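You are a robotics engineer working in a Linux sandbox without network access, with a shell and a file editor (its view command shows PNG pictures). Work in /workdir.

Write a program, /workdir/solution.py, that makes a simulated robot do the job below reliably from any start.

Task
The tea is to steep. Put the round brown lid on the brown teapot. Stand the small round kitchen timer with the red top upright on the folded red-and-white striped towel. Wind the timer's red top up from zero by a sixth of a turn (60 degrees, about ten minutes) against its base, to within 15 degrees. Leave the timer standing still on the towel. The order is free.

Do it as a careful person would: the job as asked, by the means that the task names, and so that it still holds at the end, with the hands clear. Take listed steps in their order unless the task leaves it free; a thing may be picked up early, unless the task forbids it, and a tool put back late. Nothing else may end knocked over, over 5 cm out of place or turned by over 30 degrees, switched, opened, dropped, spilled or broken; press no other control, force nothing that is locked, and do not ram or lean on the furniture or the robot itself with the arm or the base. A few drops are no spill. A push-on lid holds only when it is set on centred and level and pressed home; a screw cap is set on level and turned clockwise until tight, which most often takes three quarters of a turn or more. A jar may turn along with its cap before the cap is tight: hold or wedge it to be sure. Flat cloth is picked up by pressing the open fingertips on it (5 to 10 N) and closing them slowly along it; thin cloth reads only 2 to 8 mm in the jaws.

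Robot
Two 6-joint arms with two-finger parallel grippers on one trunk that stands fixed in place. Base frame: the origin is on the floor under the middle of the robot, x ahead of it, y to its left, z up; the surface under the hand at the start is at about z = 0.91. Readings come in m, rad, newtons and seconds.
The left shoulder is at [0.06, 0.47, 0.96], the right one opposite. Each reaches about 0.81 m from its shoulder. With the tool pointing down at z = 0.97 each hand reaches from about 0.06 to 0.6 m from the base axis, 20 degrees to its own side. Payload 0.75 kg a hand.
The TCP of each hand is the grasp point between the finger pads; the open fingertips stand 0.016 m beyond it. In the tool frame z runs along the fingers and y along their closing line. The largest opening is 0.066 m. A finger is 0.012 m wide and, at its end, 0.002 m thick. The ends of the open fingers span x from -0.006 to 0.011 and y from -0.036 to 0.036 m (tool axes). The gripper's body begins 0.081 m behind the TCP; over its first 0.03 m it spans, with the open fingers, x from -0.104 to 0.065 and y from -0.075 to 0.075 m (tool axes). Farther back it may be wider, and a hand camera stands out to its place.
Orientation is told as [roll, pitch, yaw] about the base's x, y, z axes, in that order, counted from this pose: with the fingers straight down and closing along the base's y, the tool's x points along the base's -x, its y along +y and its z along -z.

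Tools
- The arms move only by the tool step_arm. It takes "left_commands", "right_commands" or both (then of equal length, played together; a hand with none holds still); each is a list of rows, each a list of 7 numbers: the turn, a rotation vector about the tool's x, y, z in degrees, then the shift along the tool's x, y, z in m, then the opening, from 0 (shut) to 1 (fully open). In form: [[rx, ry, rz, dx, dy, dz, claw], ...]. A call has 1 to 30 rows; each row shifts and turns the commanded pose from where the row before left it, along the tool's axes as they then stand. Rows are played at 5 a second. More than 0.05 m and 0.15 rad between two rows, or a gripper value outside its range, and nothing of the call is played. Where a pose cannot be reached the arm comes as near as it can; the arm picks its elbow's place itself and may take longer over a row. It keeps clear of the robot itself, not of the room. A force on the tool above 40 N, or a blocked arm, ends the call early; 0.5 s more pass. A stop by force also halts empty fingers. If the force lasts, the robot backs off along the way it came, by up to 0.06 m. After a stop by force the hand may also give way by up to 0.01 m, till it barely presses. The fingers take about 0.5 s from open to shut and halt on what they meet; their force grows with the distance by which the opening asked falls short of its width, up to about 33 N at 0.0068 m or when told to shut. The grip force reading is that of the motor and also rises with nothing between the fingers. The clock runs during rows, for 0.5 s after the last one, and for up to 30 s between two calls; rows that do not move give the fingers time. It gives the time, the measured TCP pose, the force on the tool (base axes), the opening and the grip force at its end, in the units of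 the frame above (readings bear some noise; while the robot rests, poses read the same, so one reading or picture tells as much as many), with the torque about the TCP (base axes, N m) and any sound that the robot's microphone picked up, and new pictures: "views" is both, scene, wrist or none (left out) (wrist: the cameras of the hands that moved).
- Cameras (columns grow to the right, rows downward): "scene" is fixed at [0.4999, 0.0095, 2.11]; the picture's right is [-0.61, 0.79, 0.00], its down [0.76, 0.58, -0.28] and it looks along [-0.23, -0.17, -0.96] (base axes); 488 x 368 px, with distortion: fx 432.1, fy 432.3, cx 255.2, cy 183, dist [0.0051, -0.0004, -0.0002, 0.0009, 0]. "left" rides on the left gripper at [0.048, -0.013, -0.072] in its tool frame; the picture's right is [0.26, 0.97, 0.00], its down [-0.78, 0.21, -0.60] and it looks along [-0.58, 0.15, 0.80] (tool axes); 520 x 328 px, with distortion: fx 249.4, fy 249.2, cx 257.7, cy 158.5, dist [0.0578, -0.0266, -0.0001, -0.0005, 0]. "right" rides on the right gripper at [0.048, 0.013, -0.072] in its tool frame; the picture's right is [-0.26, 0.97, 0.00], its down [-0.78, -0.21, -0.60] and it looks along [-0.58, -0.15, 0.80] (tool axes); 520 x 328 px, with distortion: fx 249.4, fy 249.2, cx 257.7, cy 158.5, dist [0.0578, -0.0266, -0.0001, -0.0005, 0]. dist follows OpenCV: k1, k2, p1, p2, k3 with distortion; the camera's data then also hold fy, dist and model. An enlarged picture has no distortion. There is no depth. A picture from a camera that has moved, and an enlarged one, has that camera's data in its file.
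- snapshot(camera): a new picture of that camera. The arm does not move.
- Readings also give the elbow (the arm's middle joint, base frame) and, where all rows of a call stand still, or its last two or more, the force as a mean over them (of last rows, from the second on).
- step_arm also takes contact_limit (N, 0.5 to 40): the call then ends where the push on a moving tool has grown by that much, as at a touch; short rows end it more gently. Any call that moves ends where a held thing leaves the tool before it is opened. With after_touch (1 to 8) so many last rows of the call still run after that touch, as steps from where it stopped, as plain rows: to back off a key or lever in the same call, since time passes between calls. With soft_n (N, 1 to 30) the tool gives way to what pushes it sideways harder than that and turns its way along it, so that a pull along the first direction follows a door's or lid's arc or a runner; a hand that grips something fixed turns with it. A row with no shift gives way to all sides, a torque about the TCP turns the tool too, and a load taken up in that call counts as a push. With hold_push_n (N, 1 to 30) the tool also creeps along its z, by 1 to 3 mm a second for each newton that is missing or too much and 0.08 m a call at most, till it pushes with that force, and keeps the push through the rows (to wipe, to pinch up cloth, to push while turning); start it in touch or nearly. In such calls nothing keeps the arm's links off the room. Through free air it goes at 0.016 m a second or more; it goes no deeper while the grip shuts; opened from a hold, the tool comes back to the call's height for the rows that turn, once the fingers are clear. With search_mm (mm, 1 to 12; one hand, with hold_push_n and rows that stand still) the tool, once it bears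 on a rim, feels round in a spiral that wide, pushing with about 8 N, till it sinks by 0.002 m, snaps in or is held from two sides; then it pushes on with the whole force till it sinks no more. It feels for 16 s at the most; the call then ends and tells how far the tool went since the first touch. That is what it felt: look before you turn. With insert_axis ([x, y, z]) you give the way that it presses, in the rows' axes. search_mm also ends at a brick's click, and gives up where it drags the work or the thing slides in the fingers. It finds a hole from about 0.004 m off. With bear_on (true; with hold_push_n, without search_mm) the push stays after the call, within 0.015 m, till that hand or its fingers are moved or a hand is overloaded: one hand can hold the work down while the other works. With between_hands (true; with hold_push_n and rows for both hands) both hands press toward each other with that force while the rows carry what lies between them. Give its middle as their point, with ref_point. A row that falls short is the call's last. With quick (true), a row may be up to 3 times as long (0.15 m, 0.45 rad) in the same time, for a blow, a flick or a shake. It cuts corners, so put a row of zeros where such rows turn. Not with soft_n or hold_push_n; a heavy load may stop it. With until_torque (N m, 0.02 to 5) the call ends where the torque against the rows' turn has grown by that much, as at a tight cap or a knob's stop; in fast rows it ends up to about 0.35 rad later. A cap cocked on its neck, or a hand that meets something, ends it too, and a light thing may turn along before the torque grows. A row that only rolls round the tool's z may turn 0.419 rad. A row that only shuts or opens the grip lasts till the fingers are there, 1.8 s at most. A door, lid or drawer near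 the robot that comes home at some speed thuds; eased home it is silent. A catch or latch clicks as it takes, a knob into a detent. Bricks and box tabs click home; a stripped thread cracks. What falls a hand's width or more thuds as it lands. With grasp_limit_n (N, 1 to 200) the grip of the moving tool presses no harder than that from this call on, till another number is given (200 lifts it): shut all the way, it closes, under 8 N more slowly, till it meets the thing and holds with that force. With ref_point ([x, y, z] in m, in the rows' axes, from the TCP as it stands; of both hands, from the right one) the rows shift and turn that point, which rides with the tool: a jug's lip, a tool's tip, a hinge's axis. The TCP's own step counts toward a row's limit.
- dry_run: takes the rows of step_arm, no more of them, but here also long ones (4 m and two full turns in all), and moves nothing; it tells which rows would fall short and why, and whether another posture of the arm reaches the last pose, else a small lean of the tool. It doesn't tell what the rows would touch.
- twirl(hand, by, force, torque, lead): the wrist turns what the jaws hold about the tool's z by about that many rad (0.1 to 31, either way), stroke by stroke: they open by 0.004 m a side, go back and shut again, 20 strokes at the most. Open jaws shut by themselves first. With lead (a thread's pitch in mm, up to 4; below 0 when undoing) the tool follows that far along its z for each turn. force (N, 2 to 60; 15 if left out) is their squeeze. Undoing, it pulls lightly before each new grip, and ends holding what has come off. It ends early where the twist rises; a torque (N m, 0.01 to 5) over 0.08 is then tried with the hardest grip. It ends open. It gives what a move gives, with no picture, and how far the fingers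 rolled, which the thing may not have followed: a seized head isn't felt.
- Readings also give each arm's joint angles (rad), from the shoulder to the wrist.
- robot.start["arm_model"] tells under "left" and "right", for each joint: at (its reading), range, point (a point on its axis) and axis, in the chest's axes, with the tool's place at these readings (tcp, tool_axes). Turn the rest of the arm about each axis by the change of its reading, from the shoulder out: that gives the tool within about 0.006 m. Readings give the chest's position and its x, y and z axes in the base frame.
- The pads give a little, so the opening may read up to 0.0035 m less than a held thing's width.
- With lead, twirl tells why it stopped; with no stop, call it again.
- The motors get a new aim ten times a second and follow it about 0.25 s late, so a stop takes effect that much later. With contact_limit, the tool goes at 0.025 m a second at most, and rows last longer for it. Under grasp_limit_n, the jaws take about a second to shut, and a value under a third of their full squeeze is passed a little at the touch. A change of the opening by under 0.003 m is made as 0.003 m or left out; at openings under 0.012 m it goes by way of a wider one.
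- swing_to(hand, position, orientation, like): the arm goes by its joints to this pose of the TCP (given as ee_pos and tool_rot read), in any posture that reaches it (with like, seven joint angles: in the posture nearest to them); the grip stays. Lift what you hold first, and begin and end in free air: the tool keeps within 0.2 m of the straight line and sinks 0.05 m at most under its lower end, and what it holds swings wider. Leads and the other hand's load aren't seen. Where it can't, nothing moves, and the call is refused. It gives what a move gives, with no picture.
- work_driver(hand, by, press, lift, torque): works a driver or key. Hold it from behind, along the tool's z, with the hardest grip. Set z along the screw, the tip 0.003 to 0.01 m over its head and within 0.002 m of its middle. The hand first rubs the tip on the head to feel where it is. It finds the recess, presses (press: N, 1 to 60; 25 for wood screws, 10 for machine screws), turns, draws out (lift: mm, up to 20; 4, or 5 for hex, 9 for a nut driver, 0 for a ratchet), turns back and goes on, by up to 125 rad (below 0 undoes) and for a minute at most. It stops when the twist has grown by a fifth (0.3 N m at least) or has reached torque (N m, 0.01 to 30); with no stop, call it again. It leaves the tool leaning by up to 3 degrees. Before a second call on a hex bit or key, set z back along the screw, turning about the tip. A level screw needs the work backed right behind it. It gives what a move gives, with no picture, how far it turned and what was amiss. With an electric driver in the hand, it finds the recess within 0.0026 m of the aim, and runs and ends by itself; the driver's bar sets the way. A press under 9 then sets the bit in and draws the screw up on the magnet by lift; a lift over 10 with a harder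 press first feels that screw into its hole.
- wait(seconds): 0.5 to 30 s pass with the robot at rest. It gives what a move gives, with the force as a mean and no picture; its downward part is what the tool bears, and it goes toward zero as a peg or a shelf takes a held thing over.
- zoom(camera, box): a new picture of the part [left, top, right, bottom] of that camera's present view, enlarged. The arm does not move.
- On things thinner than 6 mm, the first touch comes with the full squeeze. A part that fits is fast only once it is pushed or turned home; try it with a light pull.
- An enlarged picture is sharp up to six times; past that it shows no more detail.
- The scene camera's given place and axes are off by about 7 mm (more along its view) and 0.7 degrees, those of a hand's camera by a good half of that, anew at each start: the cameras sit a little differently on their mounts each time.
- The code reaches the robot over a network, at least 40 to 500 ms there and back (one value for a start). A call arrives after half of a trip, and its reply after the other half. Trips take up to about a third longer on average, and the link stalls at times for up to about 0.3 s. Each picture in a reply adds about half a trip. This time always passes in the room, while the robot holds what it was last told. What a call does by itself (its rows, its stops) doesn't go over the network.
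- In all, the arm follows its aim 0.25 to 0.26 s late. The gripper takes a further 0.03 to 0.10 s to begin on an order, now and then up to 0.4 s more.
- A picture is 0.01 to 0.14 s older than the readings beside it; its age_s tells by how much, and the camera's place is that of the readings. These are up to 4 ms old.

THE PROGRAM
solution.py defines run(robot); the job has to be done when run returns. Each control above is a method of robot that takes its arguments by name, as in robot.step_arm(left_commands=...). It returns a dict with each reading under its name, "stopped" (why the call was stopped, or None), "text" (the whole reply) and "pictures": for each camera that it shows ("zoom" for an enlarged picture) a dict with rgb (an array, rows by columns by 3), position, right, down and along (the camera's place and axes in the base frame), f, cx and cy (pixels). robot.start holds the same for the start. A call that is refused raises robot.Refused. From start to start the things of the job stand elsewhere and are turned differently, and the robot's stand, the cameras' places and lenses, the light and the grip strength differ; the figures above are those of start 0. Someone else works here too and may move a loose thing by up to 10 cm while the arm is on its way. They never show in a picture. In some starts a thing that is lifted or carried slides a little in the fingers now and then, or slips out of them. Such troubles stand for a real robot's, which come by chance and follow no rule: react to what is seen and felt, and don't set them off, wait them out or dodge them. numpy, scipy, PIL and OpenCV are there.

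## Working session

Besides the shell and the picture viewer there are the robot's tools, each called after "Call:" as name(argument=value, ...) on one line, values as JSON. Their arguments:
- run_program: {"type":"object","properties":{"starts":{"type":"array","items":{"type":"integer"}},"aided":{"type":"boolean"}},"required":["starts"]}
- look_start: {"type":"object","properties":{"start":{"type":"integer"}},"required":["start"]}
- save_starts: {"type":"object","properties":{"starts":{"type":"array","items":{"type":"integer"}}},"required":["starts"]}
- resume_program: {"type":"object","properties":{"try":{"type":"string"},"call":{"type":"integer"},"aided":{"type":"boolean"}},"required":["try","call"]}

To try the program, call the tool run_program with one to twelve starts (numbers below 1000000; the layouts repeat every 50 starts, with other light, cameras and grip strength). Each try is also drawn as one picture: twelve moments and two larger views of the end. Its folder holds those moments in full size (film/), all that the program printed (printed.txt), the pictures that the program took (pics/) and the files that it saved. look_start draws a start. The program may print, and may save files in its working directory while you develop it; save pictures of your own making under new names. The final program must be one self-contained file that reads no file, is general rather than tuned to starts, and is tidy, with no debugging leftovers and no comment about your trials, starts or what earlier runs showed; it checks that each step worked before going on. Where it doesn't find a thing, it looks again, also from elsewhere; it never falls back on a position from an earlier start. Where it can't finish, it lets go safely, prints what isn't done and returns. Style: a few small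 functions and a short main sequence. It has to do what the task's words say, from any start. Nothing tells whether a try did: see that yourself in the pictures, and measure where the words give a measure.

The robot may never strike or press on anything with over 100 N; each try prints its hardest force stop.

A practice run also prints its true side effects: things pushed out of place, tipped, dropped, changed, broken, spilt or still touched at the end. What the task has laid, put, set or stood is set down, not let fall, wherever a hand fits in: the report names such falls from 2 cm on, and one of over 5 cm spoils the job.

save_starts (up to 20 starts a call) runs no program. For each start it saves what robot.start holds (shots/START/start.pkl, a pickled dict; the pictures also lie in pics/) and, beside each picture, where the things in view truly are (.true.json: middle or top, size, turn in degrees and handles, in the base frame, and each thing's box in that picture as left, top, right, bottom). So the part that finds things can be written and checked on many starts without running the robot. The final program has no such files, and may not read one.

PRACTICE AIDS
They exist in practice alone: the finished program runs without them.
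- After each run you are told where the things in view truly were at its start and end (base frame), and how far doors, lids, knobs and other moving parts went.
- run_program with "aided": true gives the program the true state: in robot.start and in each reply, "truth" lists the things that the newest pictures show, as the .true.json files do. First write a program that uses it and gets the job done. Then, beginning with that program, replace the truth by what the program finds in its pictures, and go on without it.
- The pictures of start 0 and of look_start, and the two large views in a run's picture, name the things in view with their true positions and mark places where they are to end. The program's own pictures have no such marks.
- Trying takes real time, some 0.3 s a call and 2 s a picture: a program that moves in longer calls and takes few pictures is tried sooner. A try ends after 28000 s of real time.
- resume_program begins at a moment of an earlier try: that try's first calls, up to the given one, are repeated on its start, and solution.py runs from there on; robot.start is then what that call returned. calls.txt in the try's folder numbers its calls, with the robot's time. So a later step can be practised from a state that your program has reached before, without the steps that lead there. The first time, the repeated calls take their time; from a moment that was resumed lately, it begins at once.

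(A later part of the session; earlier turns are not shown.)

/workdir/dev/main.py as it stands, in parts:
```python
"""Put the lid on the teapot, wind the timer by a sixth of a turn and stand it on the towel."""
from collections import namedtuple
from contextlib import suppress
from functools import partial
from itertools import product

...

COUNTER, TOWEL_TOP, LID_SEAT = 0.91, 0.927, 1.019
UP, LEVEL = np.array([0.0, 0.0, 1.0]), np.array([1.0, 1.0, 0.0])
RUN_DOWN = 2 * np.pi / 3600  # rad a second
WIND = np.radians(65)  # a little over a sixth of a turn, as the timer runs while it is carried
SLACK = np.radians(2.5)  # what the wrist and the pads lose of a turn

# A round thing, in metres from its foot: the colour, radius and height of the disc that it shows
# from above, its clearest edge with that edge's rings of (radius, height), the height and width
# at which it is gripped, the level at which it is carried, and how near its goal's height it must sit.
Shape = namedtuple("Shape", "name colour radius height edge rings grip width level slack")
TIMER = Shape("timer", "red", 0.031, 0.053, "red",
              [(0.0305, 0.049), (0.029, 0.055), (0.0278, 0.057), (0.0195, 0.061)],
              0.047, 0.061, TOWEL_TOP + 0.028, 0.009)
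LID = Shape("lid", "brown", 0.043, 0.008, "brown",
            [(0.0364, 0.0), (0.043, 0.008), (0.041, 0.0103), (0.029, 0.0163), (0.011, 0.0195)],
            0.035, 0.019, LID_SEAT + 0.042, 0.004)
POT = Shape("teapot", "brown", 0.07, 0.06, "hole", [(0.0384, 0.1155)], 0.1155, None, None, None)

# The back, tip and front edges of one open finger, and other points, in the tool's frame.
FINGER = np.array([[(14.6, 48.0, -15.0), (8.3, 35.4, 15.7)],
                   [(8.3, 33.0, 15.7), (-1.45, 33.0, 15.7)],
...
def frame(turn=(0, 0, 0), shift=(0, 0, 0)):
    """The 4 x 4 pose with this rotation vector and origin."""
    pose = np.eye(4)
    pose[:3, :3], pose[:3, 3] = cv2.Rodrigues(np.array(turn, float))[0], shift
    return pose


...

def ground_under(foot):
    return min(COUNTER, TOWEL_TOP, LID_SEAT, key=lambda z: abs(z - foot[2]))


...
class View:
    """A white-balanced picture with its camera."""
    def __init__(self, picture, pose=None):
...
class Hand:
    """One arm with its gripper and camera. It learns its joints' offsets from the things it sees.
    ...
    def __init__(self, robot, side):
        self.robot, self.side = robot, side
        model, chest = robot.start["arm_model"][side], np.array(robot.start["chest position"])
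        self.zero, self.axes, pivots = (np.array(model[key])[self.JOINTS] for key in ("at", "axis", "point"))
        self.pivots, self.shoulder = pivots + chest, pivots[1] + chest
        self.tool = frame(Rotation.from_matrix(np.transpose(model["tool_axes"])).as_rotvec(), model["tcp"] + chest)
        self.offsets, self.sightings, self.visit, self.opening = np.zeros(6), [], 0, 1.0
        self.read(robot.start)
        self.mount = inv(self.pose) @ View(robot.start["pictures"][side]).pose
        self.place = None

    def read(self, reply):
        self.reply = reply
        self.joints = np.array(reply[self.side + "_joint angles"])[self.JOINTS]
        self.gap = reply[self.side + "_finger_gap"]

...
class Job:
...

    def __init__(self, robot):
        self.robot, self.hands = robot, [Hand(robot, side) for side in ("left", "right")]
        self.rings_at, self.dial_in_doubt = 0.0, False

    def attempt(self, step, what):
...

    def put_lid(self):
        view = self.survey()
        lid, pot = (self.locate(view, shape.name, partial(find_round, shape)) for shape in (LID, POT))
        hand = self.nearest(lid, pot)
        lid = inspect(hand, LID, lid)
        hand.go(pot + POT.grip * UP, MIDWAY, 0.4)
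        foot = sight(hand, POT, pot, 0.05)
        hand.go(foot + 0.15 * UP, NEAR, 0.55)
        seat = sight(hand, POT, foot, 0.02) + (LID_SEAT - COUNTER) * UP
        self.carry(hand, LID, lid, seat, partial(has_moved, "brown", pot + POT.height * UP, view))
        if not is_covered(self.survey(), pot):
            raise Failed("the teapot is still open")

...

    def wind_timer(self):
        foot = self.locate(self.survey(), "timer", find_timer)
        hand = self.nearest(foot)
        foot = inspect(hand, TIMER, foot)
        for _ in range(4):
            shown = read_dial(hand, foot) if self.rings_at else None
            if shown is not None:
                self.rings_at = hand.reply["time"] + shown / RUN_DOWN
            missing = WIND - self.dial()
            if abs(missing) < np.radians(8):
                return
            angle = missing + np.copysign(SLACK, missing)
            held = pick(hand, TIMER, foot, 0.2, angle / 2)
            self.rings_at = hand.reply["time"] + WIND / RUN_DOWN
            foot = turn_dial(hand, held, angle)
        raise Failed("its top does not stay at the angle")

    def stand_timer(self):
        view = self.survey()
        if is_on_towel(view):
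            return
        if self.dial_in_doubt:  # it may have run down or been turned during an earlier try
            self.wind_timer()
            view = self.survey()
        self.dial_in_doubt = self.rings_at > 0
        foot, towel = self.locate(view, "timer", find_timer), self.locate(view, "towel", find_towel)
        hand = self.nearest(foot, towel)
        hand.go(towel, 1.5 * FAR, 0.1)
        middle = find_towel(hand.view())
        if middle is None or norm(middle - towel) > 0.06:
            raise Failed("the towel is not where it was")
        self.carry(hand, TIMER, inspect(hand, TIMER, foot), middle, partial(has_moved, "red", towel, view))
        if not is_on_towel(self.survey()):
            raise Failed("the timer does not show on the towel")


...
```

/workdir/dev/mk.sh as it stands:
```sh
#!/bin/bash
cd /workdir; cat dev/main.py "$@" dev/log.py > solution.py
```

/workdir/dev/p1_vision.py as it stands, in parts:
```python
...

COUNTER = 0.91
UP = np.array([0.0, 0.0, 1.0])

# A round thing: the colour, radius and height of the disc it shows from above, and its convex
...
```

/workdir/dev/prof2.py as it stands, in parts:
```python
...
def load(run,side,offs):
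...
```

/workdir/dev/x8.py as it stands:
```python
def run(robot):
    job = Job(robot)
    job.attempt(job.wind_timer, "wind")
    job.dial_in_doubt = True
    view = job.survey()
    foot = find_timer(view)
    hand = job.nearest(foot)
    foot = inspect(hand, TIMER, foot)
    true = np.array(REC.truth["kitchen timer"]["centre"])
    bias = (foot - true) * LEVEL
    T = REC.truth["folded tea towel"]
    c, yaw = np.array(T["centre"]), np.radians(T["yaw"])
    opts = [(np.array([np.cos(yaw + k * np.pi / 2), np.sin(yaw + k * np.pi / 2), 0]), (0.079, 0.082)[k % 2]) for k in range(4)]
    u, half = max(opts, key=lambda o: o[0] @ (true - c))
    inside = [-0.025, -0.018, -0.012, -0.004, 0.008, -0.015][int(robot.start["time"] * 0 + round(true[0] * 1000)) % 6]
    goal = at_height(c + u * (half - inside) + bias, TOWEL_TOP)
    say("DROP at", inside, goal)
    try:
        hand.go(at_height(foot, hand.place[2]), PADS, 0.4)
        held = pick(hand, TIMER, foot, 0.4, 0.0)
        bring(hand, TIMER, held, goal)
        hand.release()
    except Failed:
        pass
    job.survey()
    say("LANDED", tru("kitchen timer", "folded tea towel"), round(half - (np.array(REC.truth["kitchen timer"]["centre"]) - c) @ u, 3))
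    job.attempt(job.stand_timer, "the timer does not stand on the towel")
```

```bash
cd /workdir && python3 - <<'E'
import pickle,numpy as np
log,ex=pickle.load(open('runs/024_start54/log.pkl','rb')); last=None
for i,(n,k,r) in enumerate(log):
    for x in r.get('truth',[]):
        if 'jug' in x['name']:
            if last is None: print(x)
            if x['centre']!=last or 14<i<50: print(i,n,r.get('time'),x['centre'],x['yaw'])
            last=x['centre']
E
sed -n '1,/DROP/p' runs/024_start54/out.txt | sed 's/folded tea towel.*//; s/ lag \[[^]]*\] q \[[^]]*\]//; s/np.float64//g; s/raw \[[^]]*\]//; s/kitchen timer//' | cut -c1-190
```

```text
{'name': 'measuring jug', 'centre': [0.575, 0.335, 0.982], 'size': [0.173, 0.12, 0.145], 'yaw': -130.0, 'tilt': 0, 'foot_top_z': [0.91, 1.055], 'handles': [[0.523, 0.273, 0.99]]}
0 start 0.0 [0.575, 0.335, 0.982] -130.0
15 step_arm 23.6 [0.575, 0.335, 0.982] -130.0
16 step_arm 25.5 [0.575, 0.335, 0.982] -130.0
17 step_arm 27.4 [0.575, 0.335, 0.982] -130.0
18 step_arm 29.5 [0.575, 0.335, 0.982] -130.0
19 step_arm 31.2 [0.575, 0.335, 0.982] -130.0
20 swing_to 33.0 [0.575, 0.335, 0.982] -130.0
21 snapshot None [0.575, 0.335, 0.982] -130.0
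22 step_arm 36.2 [0.575, 0.335, 0.982] -130.0
23 step_arm 37.3 [0.575, 0.335, 0.982] -130.0
24 step_arm 39.3 [0.575, 0.335, 0.982] -130.0
25 step_arm 40.4 [0.575, 0.335, 0.982] -130.0
26 step_arm 43.8 [0.575, 0.335, 0.982] -130.0
27 step_arm 44.9 [0.575, 0.335, 0.982] -130.0
28 step_arm 46.6 [0.575, 0.335, 0.982] -130.0
29 step_arm 48.1 [0.575, 0.335, 0.982] -130.0
30 step_arm 49.4 [0.575, 0.335, 0.982] -130.0
31 step_arm 50.6 [0.575, 0.335, 0.982] -130.0
32 step_arm 52.3 [0.575, 0.335, 0.982] -130.0
33 step_arm 53.4 [0.575, 0.335, 0.982] -130.0
34 step_arm 56.4 [0.575, 0.335, 0.982] -130.0
35 step_arm 58.3 [0.577, 0.334, 0.982] -130.0
36 step_arm 60.4 [0.577, 0.334, 0.982] -130.0
37 step_arm 62.3 [0.577, 0.334, 0.982] -130.0
38 step_arm 63.4 [0.577, 0.334, 0.982] -130.0
39 zoom None [0.577, 0.334, 0.982] -130.0
40 step_arm 68.1 [0.577, 0.334, 0.982] -130.0
41 step_arm 69.2 [0.577, 0.334, 0.982] -130.0
42 zoom None [0.577, 0.334, 0.982] -130.0
43 step_arm 73.6 [0.577, 0.334, 0.982] -130.0
44 step_arm 74.7 [0.577, 0.334, 0.982] -130.0
45 zoom None [0.577, 0.334, 0.982] -130.0
46 step_arm 82.4 [0.577, 0.334, 0.982] -130.0
47 step_arm 84.9 [0.577, 0.334, 0.982] -130.0
48 step_arm 86.0 [0.577, 0.334, 0.982] -130.0
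49 zoom None [0.577, 0.334, 0.982] -130.0
  3   4.5 located timer [0.4021 0.3304 0.91  ]
  4   7.3   go l [0.322 0.363 1.125 0.100 0.000 0.000] miss [-2.3 0.7 0.8] [0.1 -0.2 -0.1] F [-8 4 -6] gap 0.0661
  5   8.4 sight l timer [1.]  -> [0.3907 0.3159 0.9101] [-0. -0.] offs [-0.   0.3  0.3  0.5  0.8  0.1] :[0.396, 0.323, 0.927] yaw-174.0 tilt0 dial:0.0
  6  10.6   go l [0.323 0.355 1.046 0.500 0.300 0.000] miss [-3.0 -1.2 -1.1] [0.3 0.1 0.0] F [10 -5 5] gap 0.0661
  7  11.7 sight l timer [1.]  -> [0.3886 0.3228 0.9104] [ 0.1 -0.4] offs [-0.  -0.1  0.5  0.4  1.2  3.5] :[0.396, 0.323, 0.927] yaw-174.0 tilt0 dial:0.0
  8  15.0   go l [0.362 0.319 1.013 0.200 0.000 0.589] miss [0.4 -0.2 1.9] [0.2 -0.1 0.1] F [-11 5 -6] gap 0.0661
  9  16.1 sight l timer [1.]  -> [0.3874 0.3215 0.9097] [-0.3  0.1] offs [ 0.  -0.2  0.6  0.5  1.4  3.3] :[0.396, 0.323, 0.927] yaw-174.0 tilt0 dial:0.0
 10  17.5   go l [0.389 0.322 1.004 0.200 0.000 0.589] miss [0.4 -0.6 1.6] [0.2 -0.3 -0.1] F [-11 4 -3] gap 0.0661
 11  19.0   sink l [0.389 0.324 0.985 0.200 0.000 0.589] miss [-0.4 2.0 -1.5] [0.2 -0.0 0.1] F [0 -2 7] gap 0.0661
 12  20.1   sink l [0.389 0.323 0.982 0.200 0.000 0.589] miss [-0.1 1.1 -4.5] [-0.4 0.1 0.1] F [-8 4 -2] gap 0.0661
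 13  21.2   sink l [0.388 0.322 0.977 0.200 0.000 0.589] miss [-0.7 0.3 3.3] [-0.2 0.2 -0.5] F [2 0 6] gap 0.0661
 14  22.3   sink l [0.389 0.321 0.974 0.200 0.000 0.589] miss [0.0 -0.8 -0.5] [0.2 -0.2 -0.0] F [2 -0 6] gap 0.0661
 15  23.6   sink l [0.389 0.321 0.965 0.200 0.000 0.589] miss [0.3 -1.1 0.9] [0.2 0.0 0.1] F [1 -0 7] gap 0.0661
 16  25.5 FAILED the timer is not in the fingers
 18  29.5   go l [0.381 0.319 1.034 0.200 0.000 0.589] miss [-0.1 -1.0 1.8] [0.1 -0.1 -0.3] F [3 -0 -8] gap 0.0661
 19  31.2   go l [0.373 0.318 1.149 0.200 0.000 0.589] miss [0.8 -2.1 -2.1] [-0.0 -0.2 0.1] F [-10 6 -9] gap 0.0661
 21  33.0 located timer [0.4741 0.332  0.91  ]
 22  36.2   go l [0.392 0.359 1.125 0.100 0.000 0.000] miss [0.3 -1.7 0.3] [0.1 -0.4 0.1] F [-10 4 -8] gap 0.0661
 23  37.3 sight l timer [1.]  -> [0.4597 0.3216 0.9101] [-0.8 -0.1] offs [ 0.  -0.2  0.4  0.6  1.6  3.4] :[0.467, 0.324, 0.927] yaw-177.0 tilt0 dial:0.0
 24  39.3   go l [0.389 0.356 1.046 0.500 0.300 0.000] miss [1.1 -0.7 1.3] [0.2 0.3 -0.1] F [12 -3 4] gap 0.0661
 25  40.4 sight l timer [1.]  -> [0.4576 0.3239 0.9099] [ 0.4 -0.2] offs [-0.  -0.2  0.4  0.5  1.7  3.8] :[0.467, 0.324, 0.927] yaw-177.0 tilt0 dial:0.0
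 26  43.8   go l [0.432 0.319 1.013 0.200 0.000 0.589] miss [-0.6 -1.0 1.3] [0.0 -0.1 0.3] F [-11 6 -6] gap 0.0661
 27  44.9 sight l timer [1.]  -> [0.4585 0.3234 0.9098] [-0.4 -0. ] offs [-0.  -0.2  0.4  0.5  1.8  3.8] :[0.467, 0.324, 0.927] yaw-177.0 tilt0 dial:0.0
 28  46.6   go l [0.460 0.324 1.004 0.200 0.000 0.589] miss [0.3 -1.1 0.6] [0.5 -0.3 0.1] F [-13 5 -3] gap 0.0661
 29  48.1   sink l [0.459 0.325 0.985 0.200 0.000 0.589] miss [-1.0 1.1 -0.8] [-0.2 0.1 0.2] F [0 -0 6] gap 0.0661
 30  49.4   sink l [0.459 0.323 0.975 0.200 0.000 0.589] miss [-0.0 -1.3 0.8] [-0.3 -0.0 -0.3] F [1 0 6] gap 0.0661
 31  50.6   sink l [0.459 0.324 0.963 0.200 0.000 0.589] miss [-1.2 -0.4 -0.8] [0.2 0.2 0.1] F [0 -1 6] gap 0.0661
 32  52.3   grip l [0.459 0.324 0.963 0.200 0.000 0.589] miss [0.2 -0.1 -0.5] [0.3 0.1 0.2] F [-9 3 1] gap 0.0605
 33  53.4   go l [0.459 0.324 0.955 0.198 0.000 0.589] miss [1.1 0.9 8.2] [0.4 -0.5 0.3] F [4 -1 22] gap 0.0605
 34  56.4   go l [0.459 0.323 0.955 0.198 0.000 -0.589] miss [3.5 0.2 8.8] [-1.0 -1.4 -0.5] F [-9 3 8] gap 0.0605
 36  60.4   go l [0.454 0.329 1.024 0.198 0.000 -0.589] miss [0.7 0.7 1.2] [0.1 -0.1 0.1] F [2 -1 -7] gap 0.0661
 37  62.3   go l [0.387 0.367 1.101 0.000 0.000 0.000] miss [-0.5 1.3 1.5] [-0.0 -0.3 0.1] F [2 -2 -8] gap 0.0661
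 39  63.4 scale [None, None] share 0.8375 :[0.47, 0.323, 0.927] yaw-179.0 tilt0 dial:63.0
 40  68.1   go l [0.423 0.247 1.101 0.000 -1.984 0.000] miss [-0.5 -1.6 1.4] [0.0 0.1 0.2] F [-15 10 -11] gap 0.0661
 42  69.2 scale [None, None] share 0.825 :[0.47, 0.323, 0.927] yaw-179.0 tilt0 dial:62.4
 43  73.6   go l [0.543 0.274 1.091 0.245 -2.850 0.000] miss [0.7 -0.2 1.4] [-0.0 0.2 0.1] F [-20 8 -10] gap 0.0661
 45  74.7 scale [None, None] share 0.7125 :[0.47, 0.323, 0.927] yaw-179.0 tilt0 dial:61.8
 47  84.9   go l [0.503 0.391 1.101 0.000 1.984 0.000] miss [-1.0 -0.3 0.1] [0.1 -0.3 -0.2] F [21 -4 7] gap 0.0661
 49  86.0 scale [(90.3), (60.5)] share 0.9375 :[0.47, 0.323, 0.927] yaw-179.0 tilt0 dial:60.7
 50  87.9   go l [0.499 0.391 1.150 0.115 1.984 0.000] miss [1.1 0.1 -0.9] [0.1 -0.2 -0.0] F [2 -1 -7] gap 0.0661
 53  93.6   go l [0.394 0.358 1.125 0.100 0.000 0.000] miss [0.1 1.4 -0.3] [0.2 -0.4 0.0] F [-11 4 -7] gap 0.0661
 54  94.7 sight l timer [0.99]  -> [0.4614 0.3209 0.9108] [0.1 0.1] offs [-0.  -0.1  0.3  0.5  1.8  3.8] :[0.47, 0.323, 0.927] yaw-179.0 tilt0 dial:59.9
 55  96.8   go l [0.391 0.355 1.047 0.500 0.300 0.000] miss [0.7 -0.9 -2.3] [0.1 0.5 -0.4] F [12 -2 4] gap 0.0661
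 56  97.9 sight l timer [1.]  -> [0.4604 0.3232 0.9104] [ 0.5 -0.3] offs [-0.  -0.1  0.4  0.4  1.8  4.1] :[0.47, 0.323, 0.927] yaw-179.0 tilt0 dial:59.6
 56  97.9 DROP at -0.012 [0.3718 0.1102 0.927 ]
```

View /workdir/runs/024_start54/film.png

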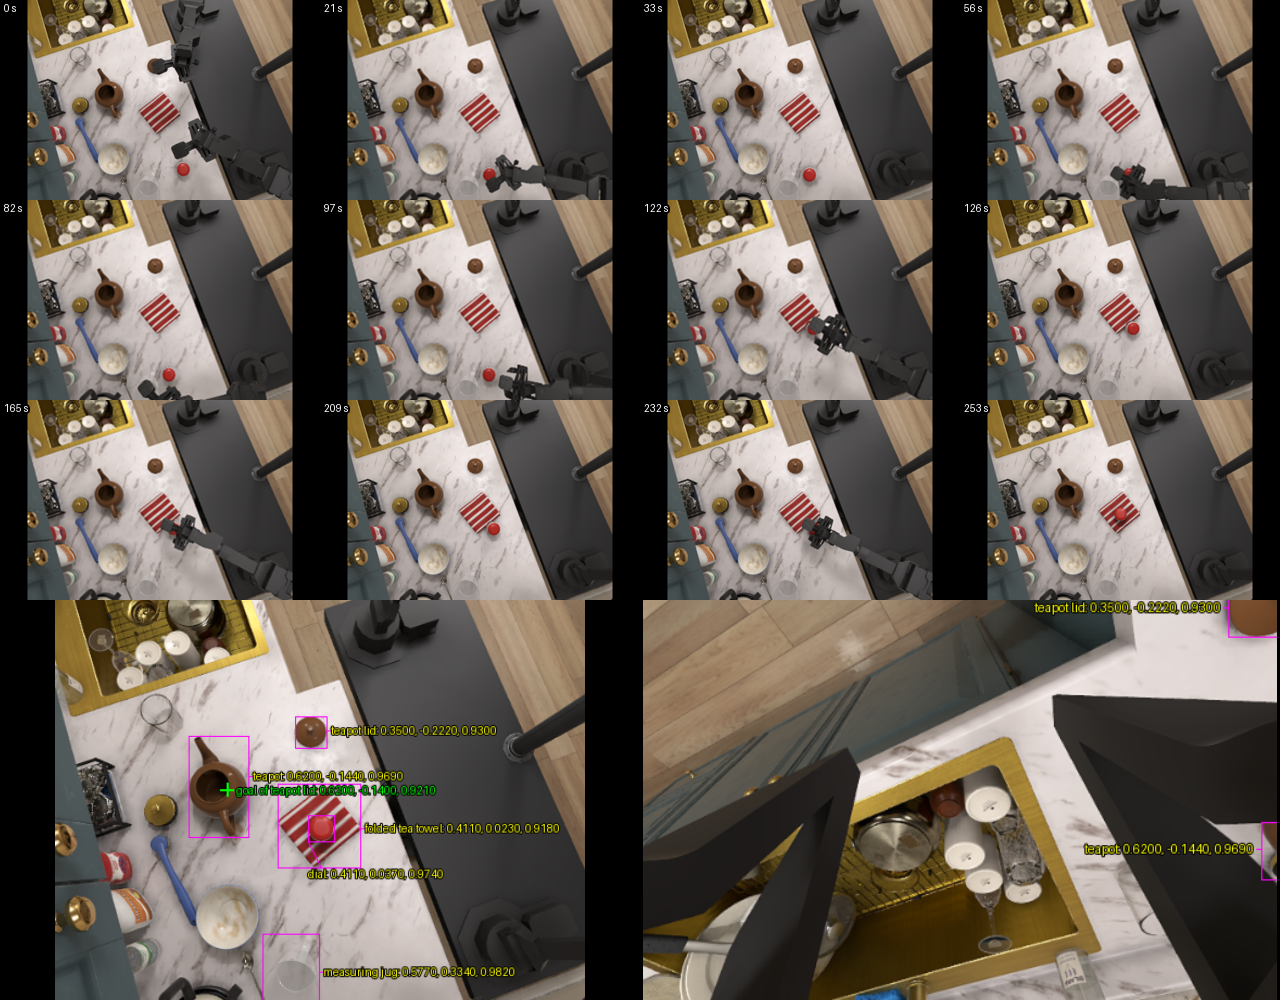

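```bash
cd /workdir && cat > dev/moves.py <<'E'
import pickle,sys,glob,os,numpy as np
from numpy.linalg import norm
cache='dev/moves.pkl'; C=pickle.load(open(cache,'rb')) if os.path.exists(cache) else {}
for d in sorted(glob.glob('runs/0[0-9]*')):
    if d in C: continue
    try: log,ex=pickle.load(open(d+'/log.pkl','rb'))
    except Exception as e: continue
    T={}; out=[]; shut={'left':0,'right':0}; dirty=-99
    for i,(n,k,r) in enumerate(log):
        for s in shut:
            if s+'_commands' in k: shut[s]=k[s+'_commands'][-1][6]<0.5
        if any(shut.values()) and min(r.get('left_finger_gap',1),r.get('right_finger_gap',1))>0.008: dirty=i
        for x in r.get('truth',[]):
            nm=x['name']
            if nm in ('teapot','teapot lid','kitchen timer','folded tea towel'):
                c=np.array(x['centre'])
                if nm in T and norm(c-T[nm][0])>0.025 and (nm in ('teapot','folded tea towel') or dirty<T[nm][1]-1): out.append((nm,i,T[nm][0],c))
                T[nm]=(c,i)
    C[d]=out
pickle.dump(C,open(cache,'wb'))
R,L=np.array([0.06,-0.47]),np.array([0.06,0.47])
print(len(C),'runs')
for nm in ('teapot','folded tea towel','teapot lid','kitchen timer'):
    for d,out in C.items():
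        for n,i,a,b in out:
            if n==nm: print(nm,d[5:],i,a[:2],b[:2],'by %.3f'%norm(a-b),'R %.3f->%.3f'%(norm(a[:2]-R),norm(b[:2]-R)),'L %.3f->%.3f'%(norm(a[:2]-L),norm(b[:2]-L)))
E
python3 dev/moves.py
```

```text
Traceback (most recent call last):
  File "/workdir/dev/moves.py", line 9, in <module>
    for i,(n,k,r) in enumerate(log):
          ^^^^^^^
ValueError: too many values to unpack (expected 3)
```

```bash
cd /workdir && sed -i "s#glob.glob('runs/0\[0-9\]\*')#glob.glob('runs/01[0-9]*')+glob.glob('runs/0[2-9]*')#; s#    T={}; out=\[\]; shut#    if not isinstance(log,list) or len(log[0])!=3: continue\n    T={}; out=[]; shut#" dev/moves.py && python3 dev/moves.py
```

```text
89 runs
teapot 012_start22 12 [ 0.667 -0.056] [ 0.634 -0.134] by 0.085 R 0.735->0.665 L 0.803->0.833
teapot 023_start5 430 [ 0.617 -0.189] [ 0.657 -0.166] by 0.046 R 0.624->0.670 L 0.863->0.872
teapot lid 011_start5 7 [ 0.388 -0.307] [ 0.457 -0.335] by 0.074 R 0.366->0.419 L 0.843->0.898
teapot lid 013_start7 14 [ 0.492 -0.273] [ 0.498 -0.361] by 0.088 R 0.475->0.451 L 0.859->0.939
teapot lid 014_start10 6 [ 0.515 -0.217] [ 0.468 -0.23 ] by 0.049 R 0.521->0.473 L 0.824->0.810
teapot lid 014_start10 7 [ 0.468 -0.23 ] [ 0.434 -0.239] by 0.035 R 0.473->0.440 L 0.810->0.802
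teapot lid 014_start16 7 [ 0.517 -0.271] [ 0.551 -0.177] by 0.100 R 0.498->0.572 L 0.871->0.812
teapot lid 015_start18 6 [ 0.483 -0.24 ] [ 0.474 -0.206] by 0.035 R 0.481->0.491 L 0.826->0.793
teapot lid 015_start18 7 [ 0.474 -0.206] [ 0.464 -0.169] by 0.038 R 0.491->0.504 L 0.793->0.756
teapot lid 015_start7 6 [ 0.492 -0.267] [ 0.504 -0.3  ] by 0.035 R 0.477->0.475 L 0.854->0.889
teapot lid 015_start7 7 [ 0.504 -0.3  ] [ 0.523 -0.35 ] by 0.053 R 0.475->0.478 L 0.889->0.942
teapot lid 017_start12 6 [ 0.445 -0.224] [ 0.446 -0.258] by 0.034 R 0.457->0.440 L 0.794->0.824
teapot lid 017_start12 7 [ 0.446 -0.258] [ 0.448 -0.321] by 0.063 R 0.440->0.416 L 0.824->0.881
teapot lid 017_start13 7 [ 0.31 -0.17] [ 0.298 -0.221] by 0.052 R 0.391->0.344 L 0.687->0.731
teapot lid 017_start9 7 [ 0.48  -0.284] [ 0.431 -0.228] by 0.074 R 0.459->0.443 L 0.863->0.790
teapot lid 020_start27 7 [ 0.416 -0.129] [ 0.36  -0.172] by 0.071 R 0.493->0.423 L 0.697->0.709
teapot lid 020_start30 6 [ 0.442 -0.191] [ 0.422 -0.231] by 0.045 R 0.473->0.434 L 0.763->0.789
teapot lid 020_start30 7 [ 0.422 -0.231] [ 0.41  -0.254] by 0.026 R 0.434->0.411 L 0.789->0.804
teapot lid 020_start6 6 [ 0.455 -0.229] [ 0.485 -0.185] by 0.053 R 0.463->0.512 L 0.803->0.781
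teapot lid 022_start32 7 [ 0.523 -0.183] [ 0.556 -0.141] by 0.053 R 0.545->0.595 L 0.800->0.787
teapot lid 022_start34 7 [ 0.352 -0.215] [ 0.282 -0.239] by 0.074 R 0.388->0.320 L 0.745->0.743
teapot lid 022_start37 6 [ 0.466 -0.275] [ 0.497 -0.237] by 0.049 R 0.450->0.495 L 0.848->0.831
teapot lid 022_start37 7 [ 0.497 -0.237] [ 0.527 -0.202] by 0.046 R 0.495->0.538 L 0.831->0.818
kitchen timer 013_start10 73 [0.35  0.196] [0.436 0.193] by 0.086 R 0.726->0.762 L 0.399->0.467
kitchen timer 014_start7 46 [0.408 0.094] [0.46  0.063] by 0.061 R 0.663->0.666 L 0.512->0.571
kitchen timer 017_start14 94 [0.343 0.307] [0.308 0.24 ] by 0.076 R 0.827->0.752 L 0.327->0.338
kitchen timer 017_start5 47 [0.311 0.249] [0.358 0.279] by 0.056 R 0.762->0.806 L 0.334->0.354
kitchen timer 021_start1 14 [0.29  0.045] [0.314 0.101] by 0.061 R 0.564->0.625 L 0.483->0.448
kitchen timer 021_start10 14 [0.349 0.198] [0.379 0.159] by 0.049 R 0.728->0.705 L 0.397->0.446
kitchen timer 023_start14 12 [0.351 0.326] [0.404 0.305] by 0.057 R 0.848->0.848 L 0.325->0.382
kitchen timer 023_start14 13 [0.404 0.305] [0.432 0.293] by 0.030 R 0.848->0.849 L 0.382->0.412
kitchen timer 023_start23 124 [0.469 0.029] [0.511 0.014] by 0.045 R 0.645->0.662 L 0.601->0.641
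kitchen timer 023_start6 35 [0.346 0.158] [0.336 0.232] by 0.075 R 0.690->0.754 L 0.423->0.364
kitchen timer 024_start54 11 [0.4   0.323] [0.467 0.324] by 0.067 R 0.863->0.892 L 0.370->0.432
kitchen timer 024_start58 11 [0.259 0.345] [0.319 0.335] by 0.061 R 0.839->0.846 L 0.235->0.292
kitchen timer 024_start58 12 [0.319 0.335] [0.354 0.329] by 0.036 R 0.846->0.851 L 0.292->0.326
kitchen timer 024_start60 78 [0.412 0.013] [ 0.427 -0.023] by 0.039 R 0.598->0.578 L 0.577->0.615
kitchen timer 024_start62 11 [0.323 0.299] [0.386 0.295] by 0.063 R 0.813->0.832 L 0.314->0.370
kitchen timer 024_start62 12 [0.386 0.295] [0.412 0.293] by 0.026 R 0.832->0.840 L 0.370->0.394
kitchen timer 024_start71 11 [0.364 0.247] [0.305 0.255] by 0.060 R 0.779->0.765 L 0.377->0.326
kitchen timer 024_start71 12 [0.305 0.255] [0.268 0.26 ] by 0.037 R 0.765->0.759 L 0.326->0.296
kitchen timer 024_start73 11 [0.309 0.301] [0.361 0.285] by 0.054 R 0.810->0.813 L 0.301->0.353
```

```bash
cd /workdir && cp dev/main.py dev/old/main_v5.py && python3 - <<'E'
s=open('dev/main.py').read()
def rep(a,b):
    global s
    assert s.count(a)==1,(s.count(a),a)
    s=s.replace(a,b)
rep('''"""Put the lid on the teapot, wind the timer by a sixth of a turn and stand it on the towel."""
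''','''"""Put the lid on the teapot, wind the timer by a sixth of a turn and stand it on the towel.

The scene camera finds the things and checks the results; the hands' cameras measure them from near by.
Lengths are in metres and angles in radians."""
''')
rep('''COUNTER, TOWEL_TOP, LID_SEAT = 0.91, 0.927, 1.019
''','''COUNTER = 0.91
TOWEL_TOP, LID_SEAT = COUNTER + 0.017, COUNTER + 0.109
''')
rep('''RUN_DOWN = 2 * np.pi / 3600  # rad a second
''','''RUN_DOWN = 2 * np.pi / 3600  # how far the timer runs in a second
''')
rep('''SLACK = np.radians(2.5)  # what the wrist and the pads lose of a turn
''','''BACKLASH = np.radians(2.5)  # what the wrist and the pads lose of a turn
''')
rep('np.copysign(SLACK, missing)','np.copysign(BACKLASH, missing)')
rep('''# A round thing, in metres from its foot: the colour, radius and height of the disc that it shows
# from above, its clearest edge with that edge's rings of (radius, height), the height and width
# at which it is gripped, the level at which it is carried, and how near its goal's height it must sit.
Shape = namedtuple("Shape", "name colour radius height edge rings grip width level slack")
TIMER = Shape("timer", "red", 0.031, 0.053, "red",
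              [(0.0305, 0.049), (0.029, 0.055), (0.0278, 0.057), (0.0195, 0.061)],
              0.047, 0.061, TOWEL_TOP + 0.028, 0.009)
LID = Shape("lid", "brown", 0.043, 0.008, "brown",
            [(0.0364, 0.0), (0.043, 0.008), (0.041, 0.0103), (0.029, 0.0163), (0.011, 0.0195)],
            0.035, 0.019, LID_SEAT + 0.042, 0.004)
POT = Shape("teapot", "brown", 0.07, 0.06, "hole", [(0.0384, 0.1155)], 0.1155, None, None, None)

# The back, tip and front edges of one open finger, and other points, in the tool's frame.
''','''# A round thing, measured from its foot: the colour, radius and height of the disc that it shows
# from above, its clearest edge with that edge's rings of (radius, height), the height and width
# at which it is gripped, the level at which it is carried, and how near its goal's height it must sit.
Shape = namedtuple("Shape", "name colour radius height edge rings grip width level slack", defaults=[None] * 3)
TIMER = Shape("timer", "red", radius=0.031, height=0.053, edge="red",
              rings=[(0.0305, 0.049), (0.029, 0.055), (0.0278, 0.057), (0.0195, 0.061)],
              grip=0.047, width=0.061, level=TOWEL_TOP + 0.028, slack=0.009)
LID = Shape("lid", "brown", radius=0.043, height=0.008, edge="brown",
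            rings=[(0.0364, 0.0), (0.043, 0.008), (0.041, 0.0103), (0.029, 0.0163), (0.011, 0.0195)],
            grip=0.035, width=0.019, level=LID_SEAT + 0.042, slack=0.004)
POT = Shape("teapot", "brown", radius=0.07, height=0.06, edge="hole", rings=[(0.0384, 0.1155)], grip=0.1155)

# In the tool's frame: the back, tip and front edges of one open finger, the wrist, the middle
# between the pads, and three spots that the hand's camera sees well.
''')
rep('''def ground_under(foot):
    return min(COUNTER, TOWEL_TOP, LID_SEAT, key=lambda z: abs(z - foot[2]))
''','''def ground_under(foot):
    return min(COUNTER, TOWEL_TOP, key=lambda z: abs(z - foot[2]))
''')
rep('''    def __init__(self, robot):
        self.robot, self.hands = robot, [Hand(robot, side) for side in ("left", "right")]
        self.rings_at, self.dial_in_doubt = 0.0, False
''','''    def __init__(self, robot):
        self.robot, self.hands = robot, [Hand(robot, side) for side in ("left", "right")]
        self.rings_at, self.dial_in_doubt = 0.0, False
''')
rep('''        if self.dial_in_doubt:  # it may have run down or been turned during an earlier try
''','''        if self.dial_in_doubt:  # it may have run down or been turned in a failed attempt
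''')
rep('''    def put_lid(self):
''','''    def put_lid(self):
        """Measure the lid and the teapot's mouth with the same hand and set the one into the other."""
''')
rep('''    def wind_timer(self):
''','''    def wind_timer(self):
        """Turn the top and read the scale, till it is right. Where the scale can't be seen, the hand's turn counts."""
''')
rep('''    def stand_timer(self):
''','''    def stand_timer(self):
        """Carry the timer to the middle of the towel."""
''')
rep('''        self.offsets, self.sightings, self.visit, self.opening = np.zeros(6), [], 0, 1.0
        self.read(robot.start)
        self.mount = inv(self.pose) @ View(robot.start["pictures"][side]).pose
        self.place = None
''','''        self.offsets, self.sightings = np.zeros(6), []
        self.visit = 0  # counts up wherever the things seen so far may have moved
        self.place, self.aim, self.lags, self.opening = None, None, self.LAGS, 1.0
        self.read(robot.start)
        self.mount = inv(self.pose) @ View(robot.start["pictures"][side]).pose
''')
open('dev/main.py','w').write(s)
E
awk 'length>120{print FILENAME": "FNR": "length}' dev/main.py; dev/mk.sh; python3 dev/t_all.py main | tail -8
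```

```text
shot84  | timer there=True 21:0.69
017_start14/3  | timer there=True 15:1.00 287:0.51
021_start1/222  | timer there=False 42:0.51 63:0.47
021_start10/222  | teapot there=True 14:0.69
021_start16/200  | timer there=False 55:0.53 12:0.42
timer 204 good [0.64 0.69 0.7  0.78 0.78 0.81] false [0.5  0.51 0.51 0.51 0.52 0.56]
lid 204 good [0.   0.49 0.51 0.55 0.7  0.75] false [0.35 0.36 0.38 0.38 0.39 0.4 ]
teapot 204 good [0.66 0.69 0.69 0.69 0.7  0.7 ] false [0.14 0.14 0.14 0.18 0.18 0.18]
```

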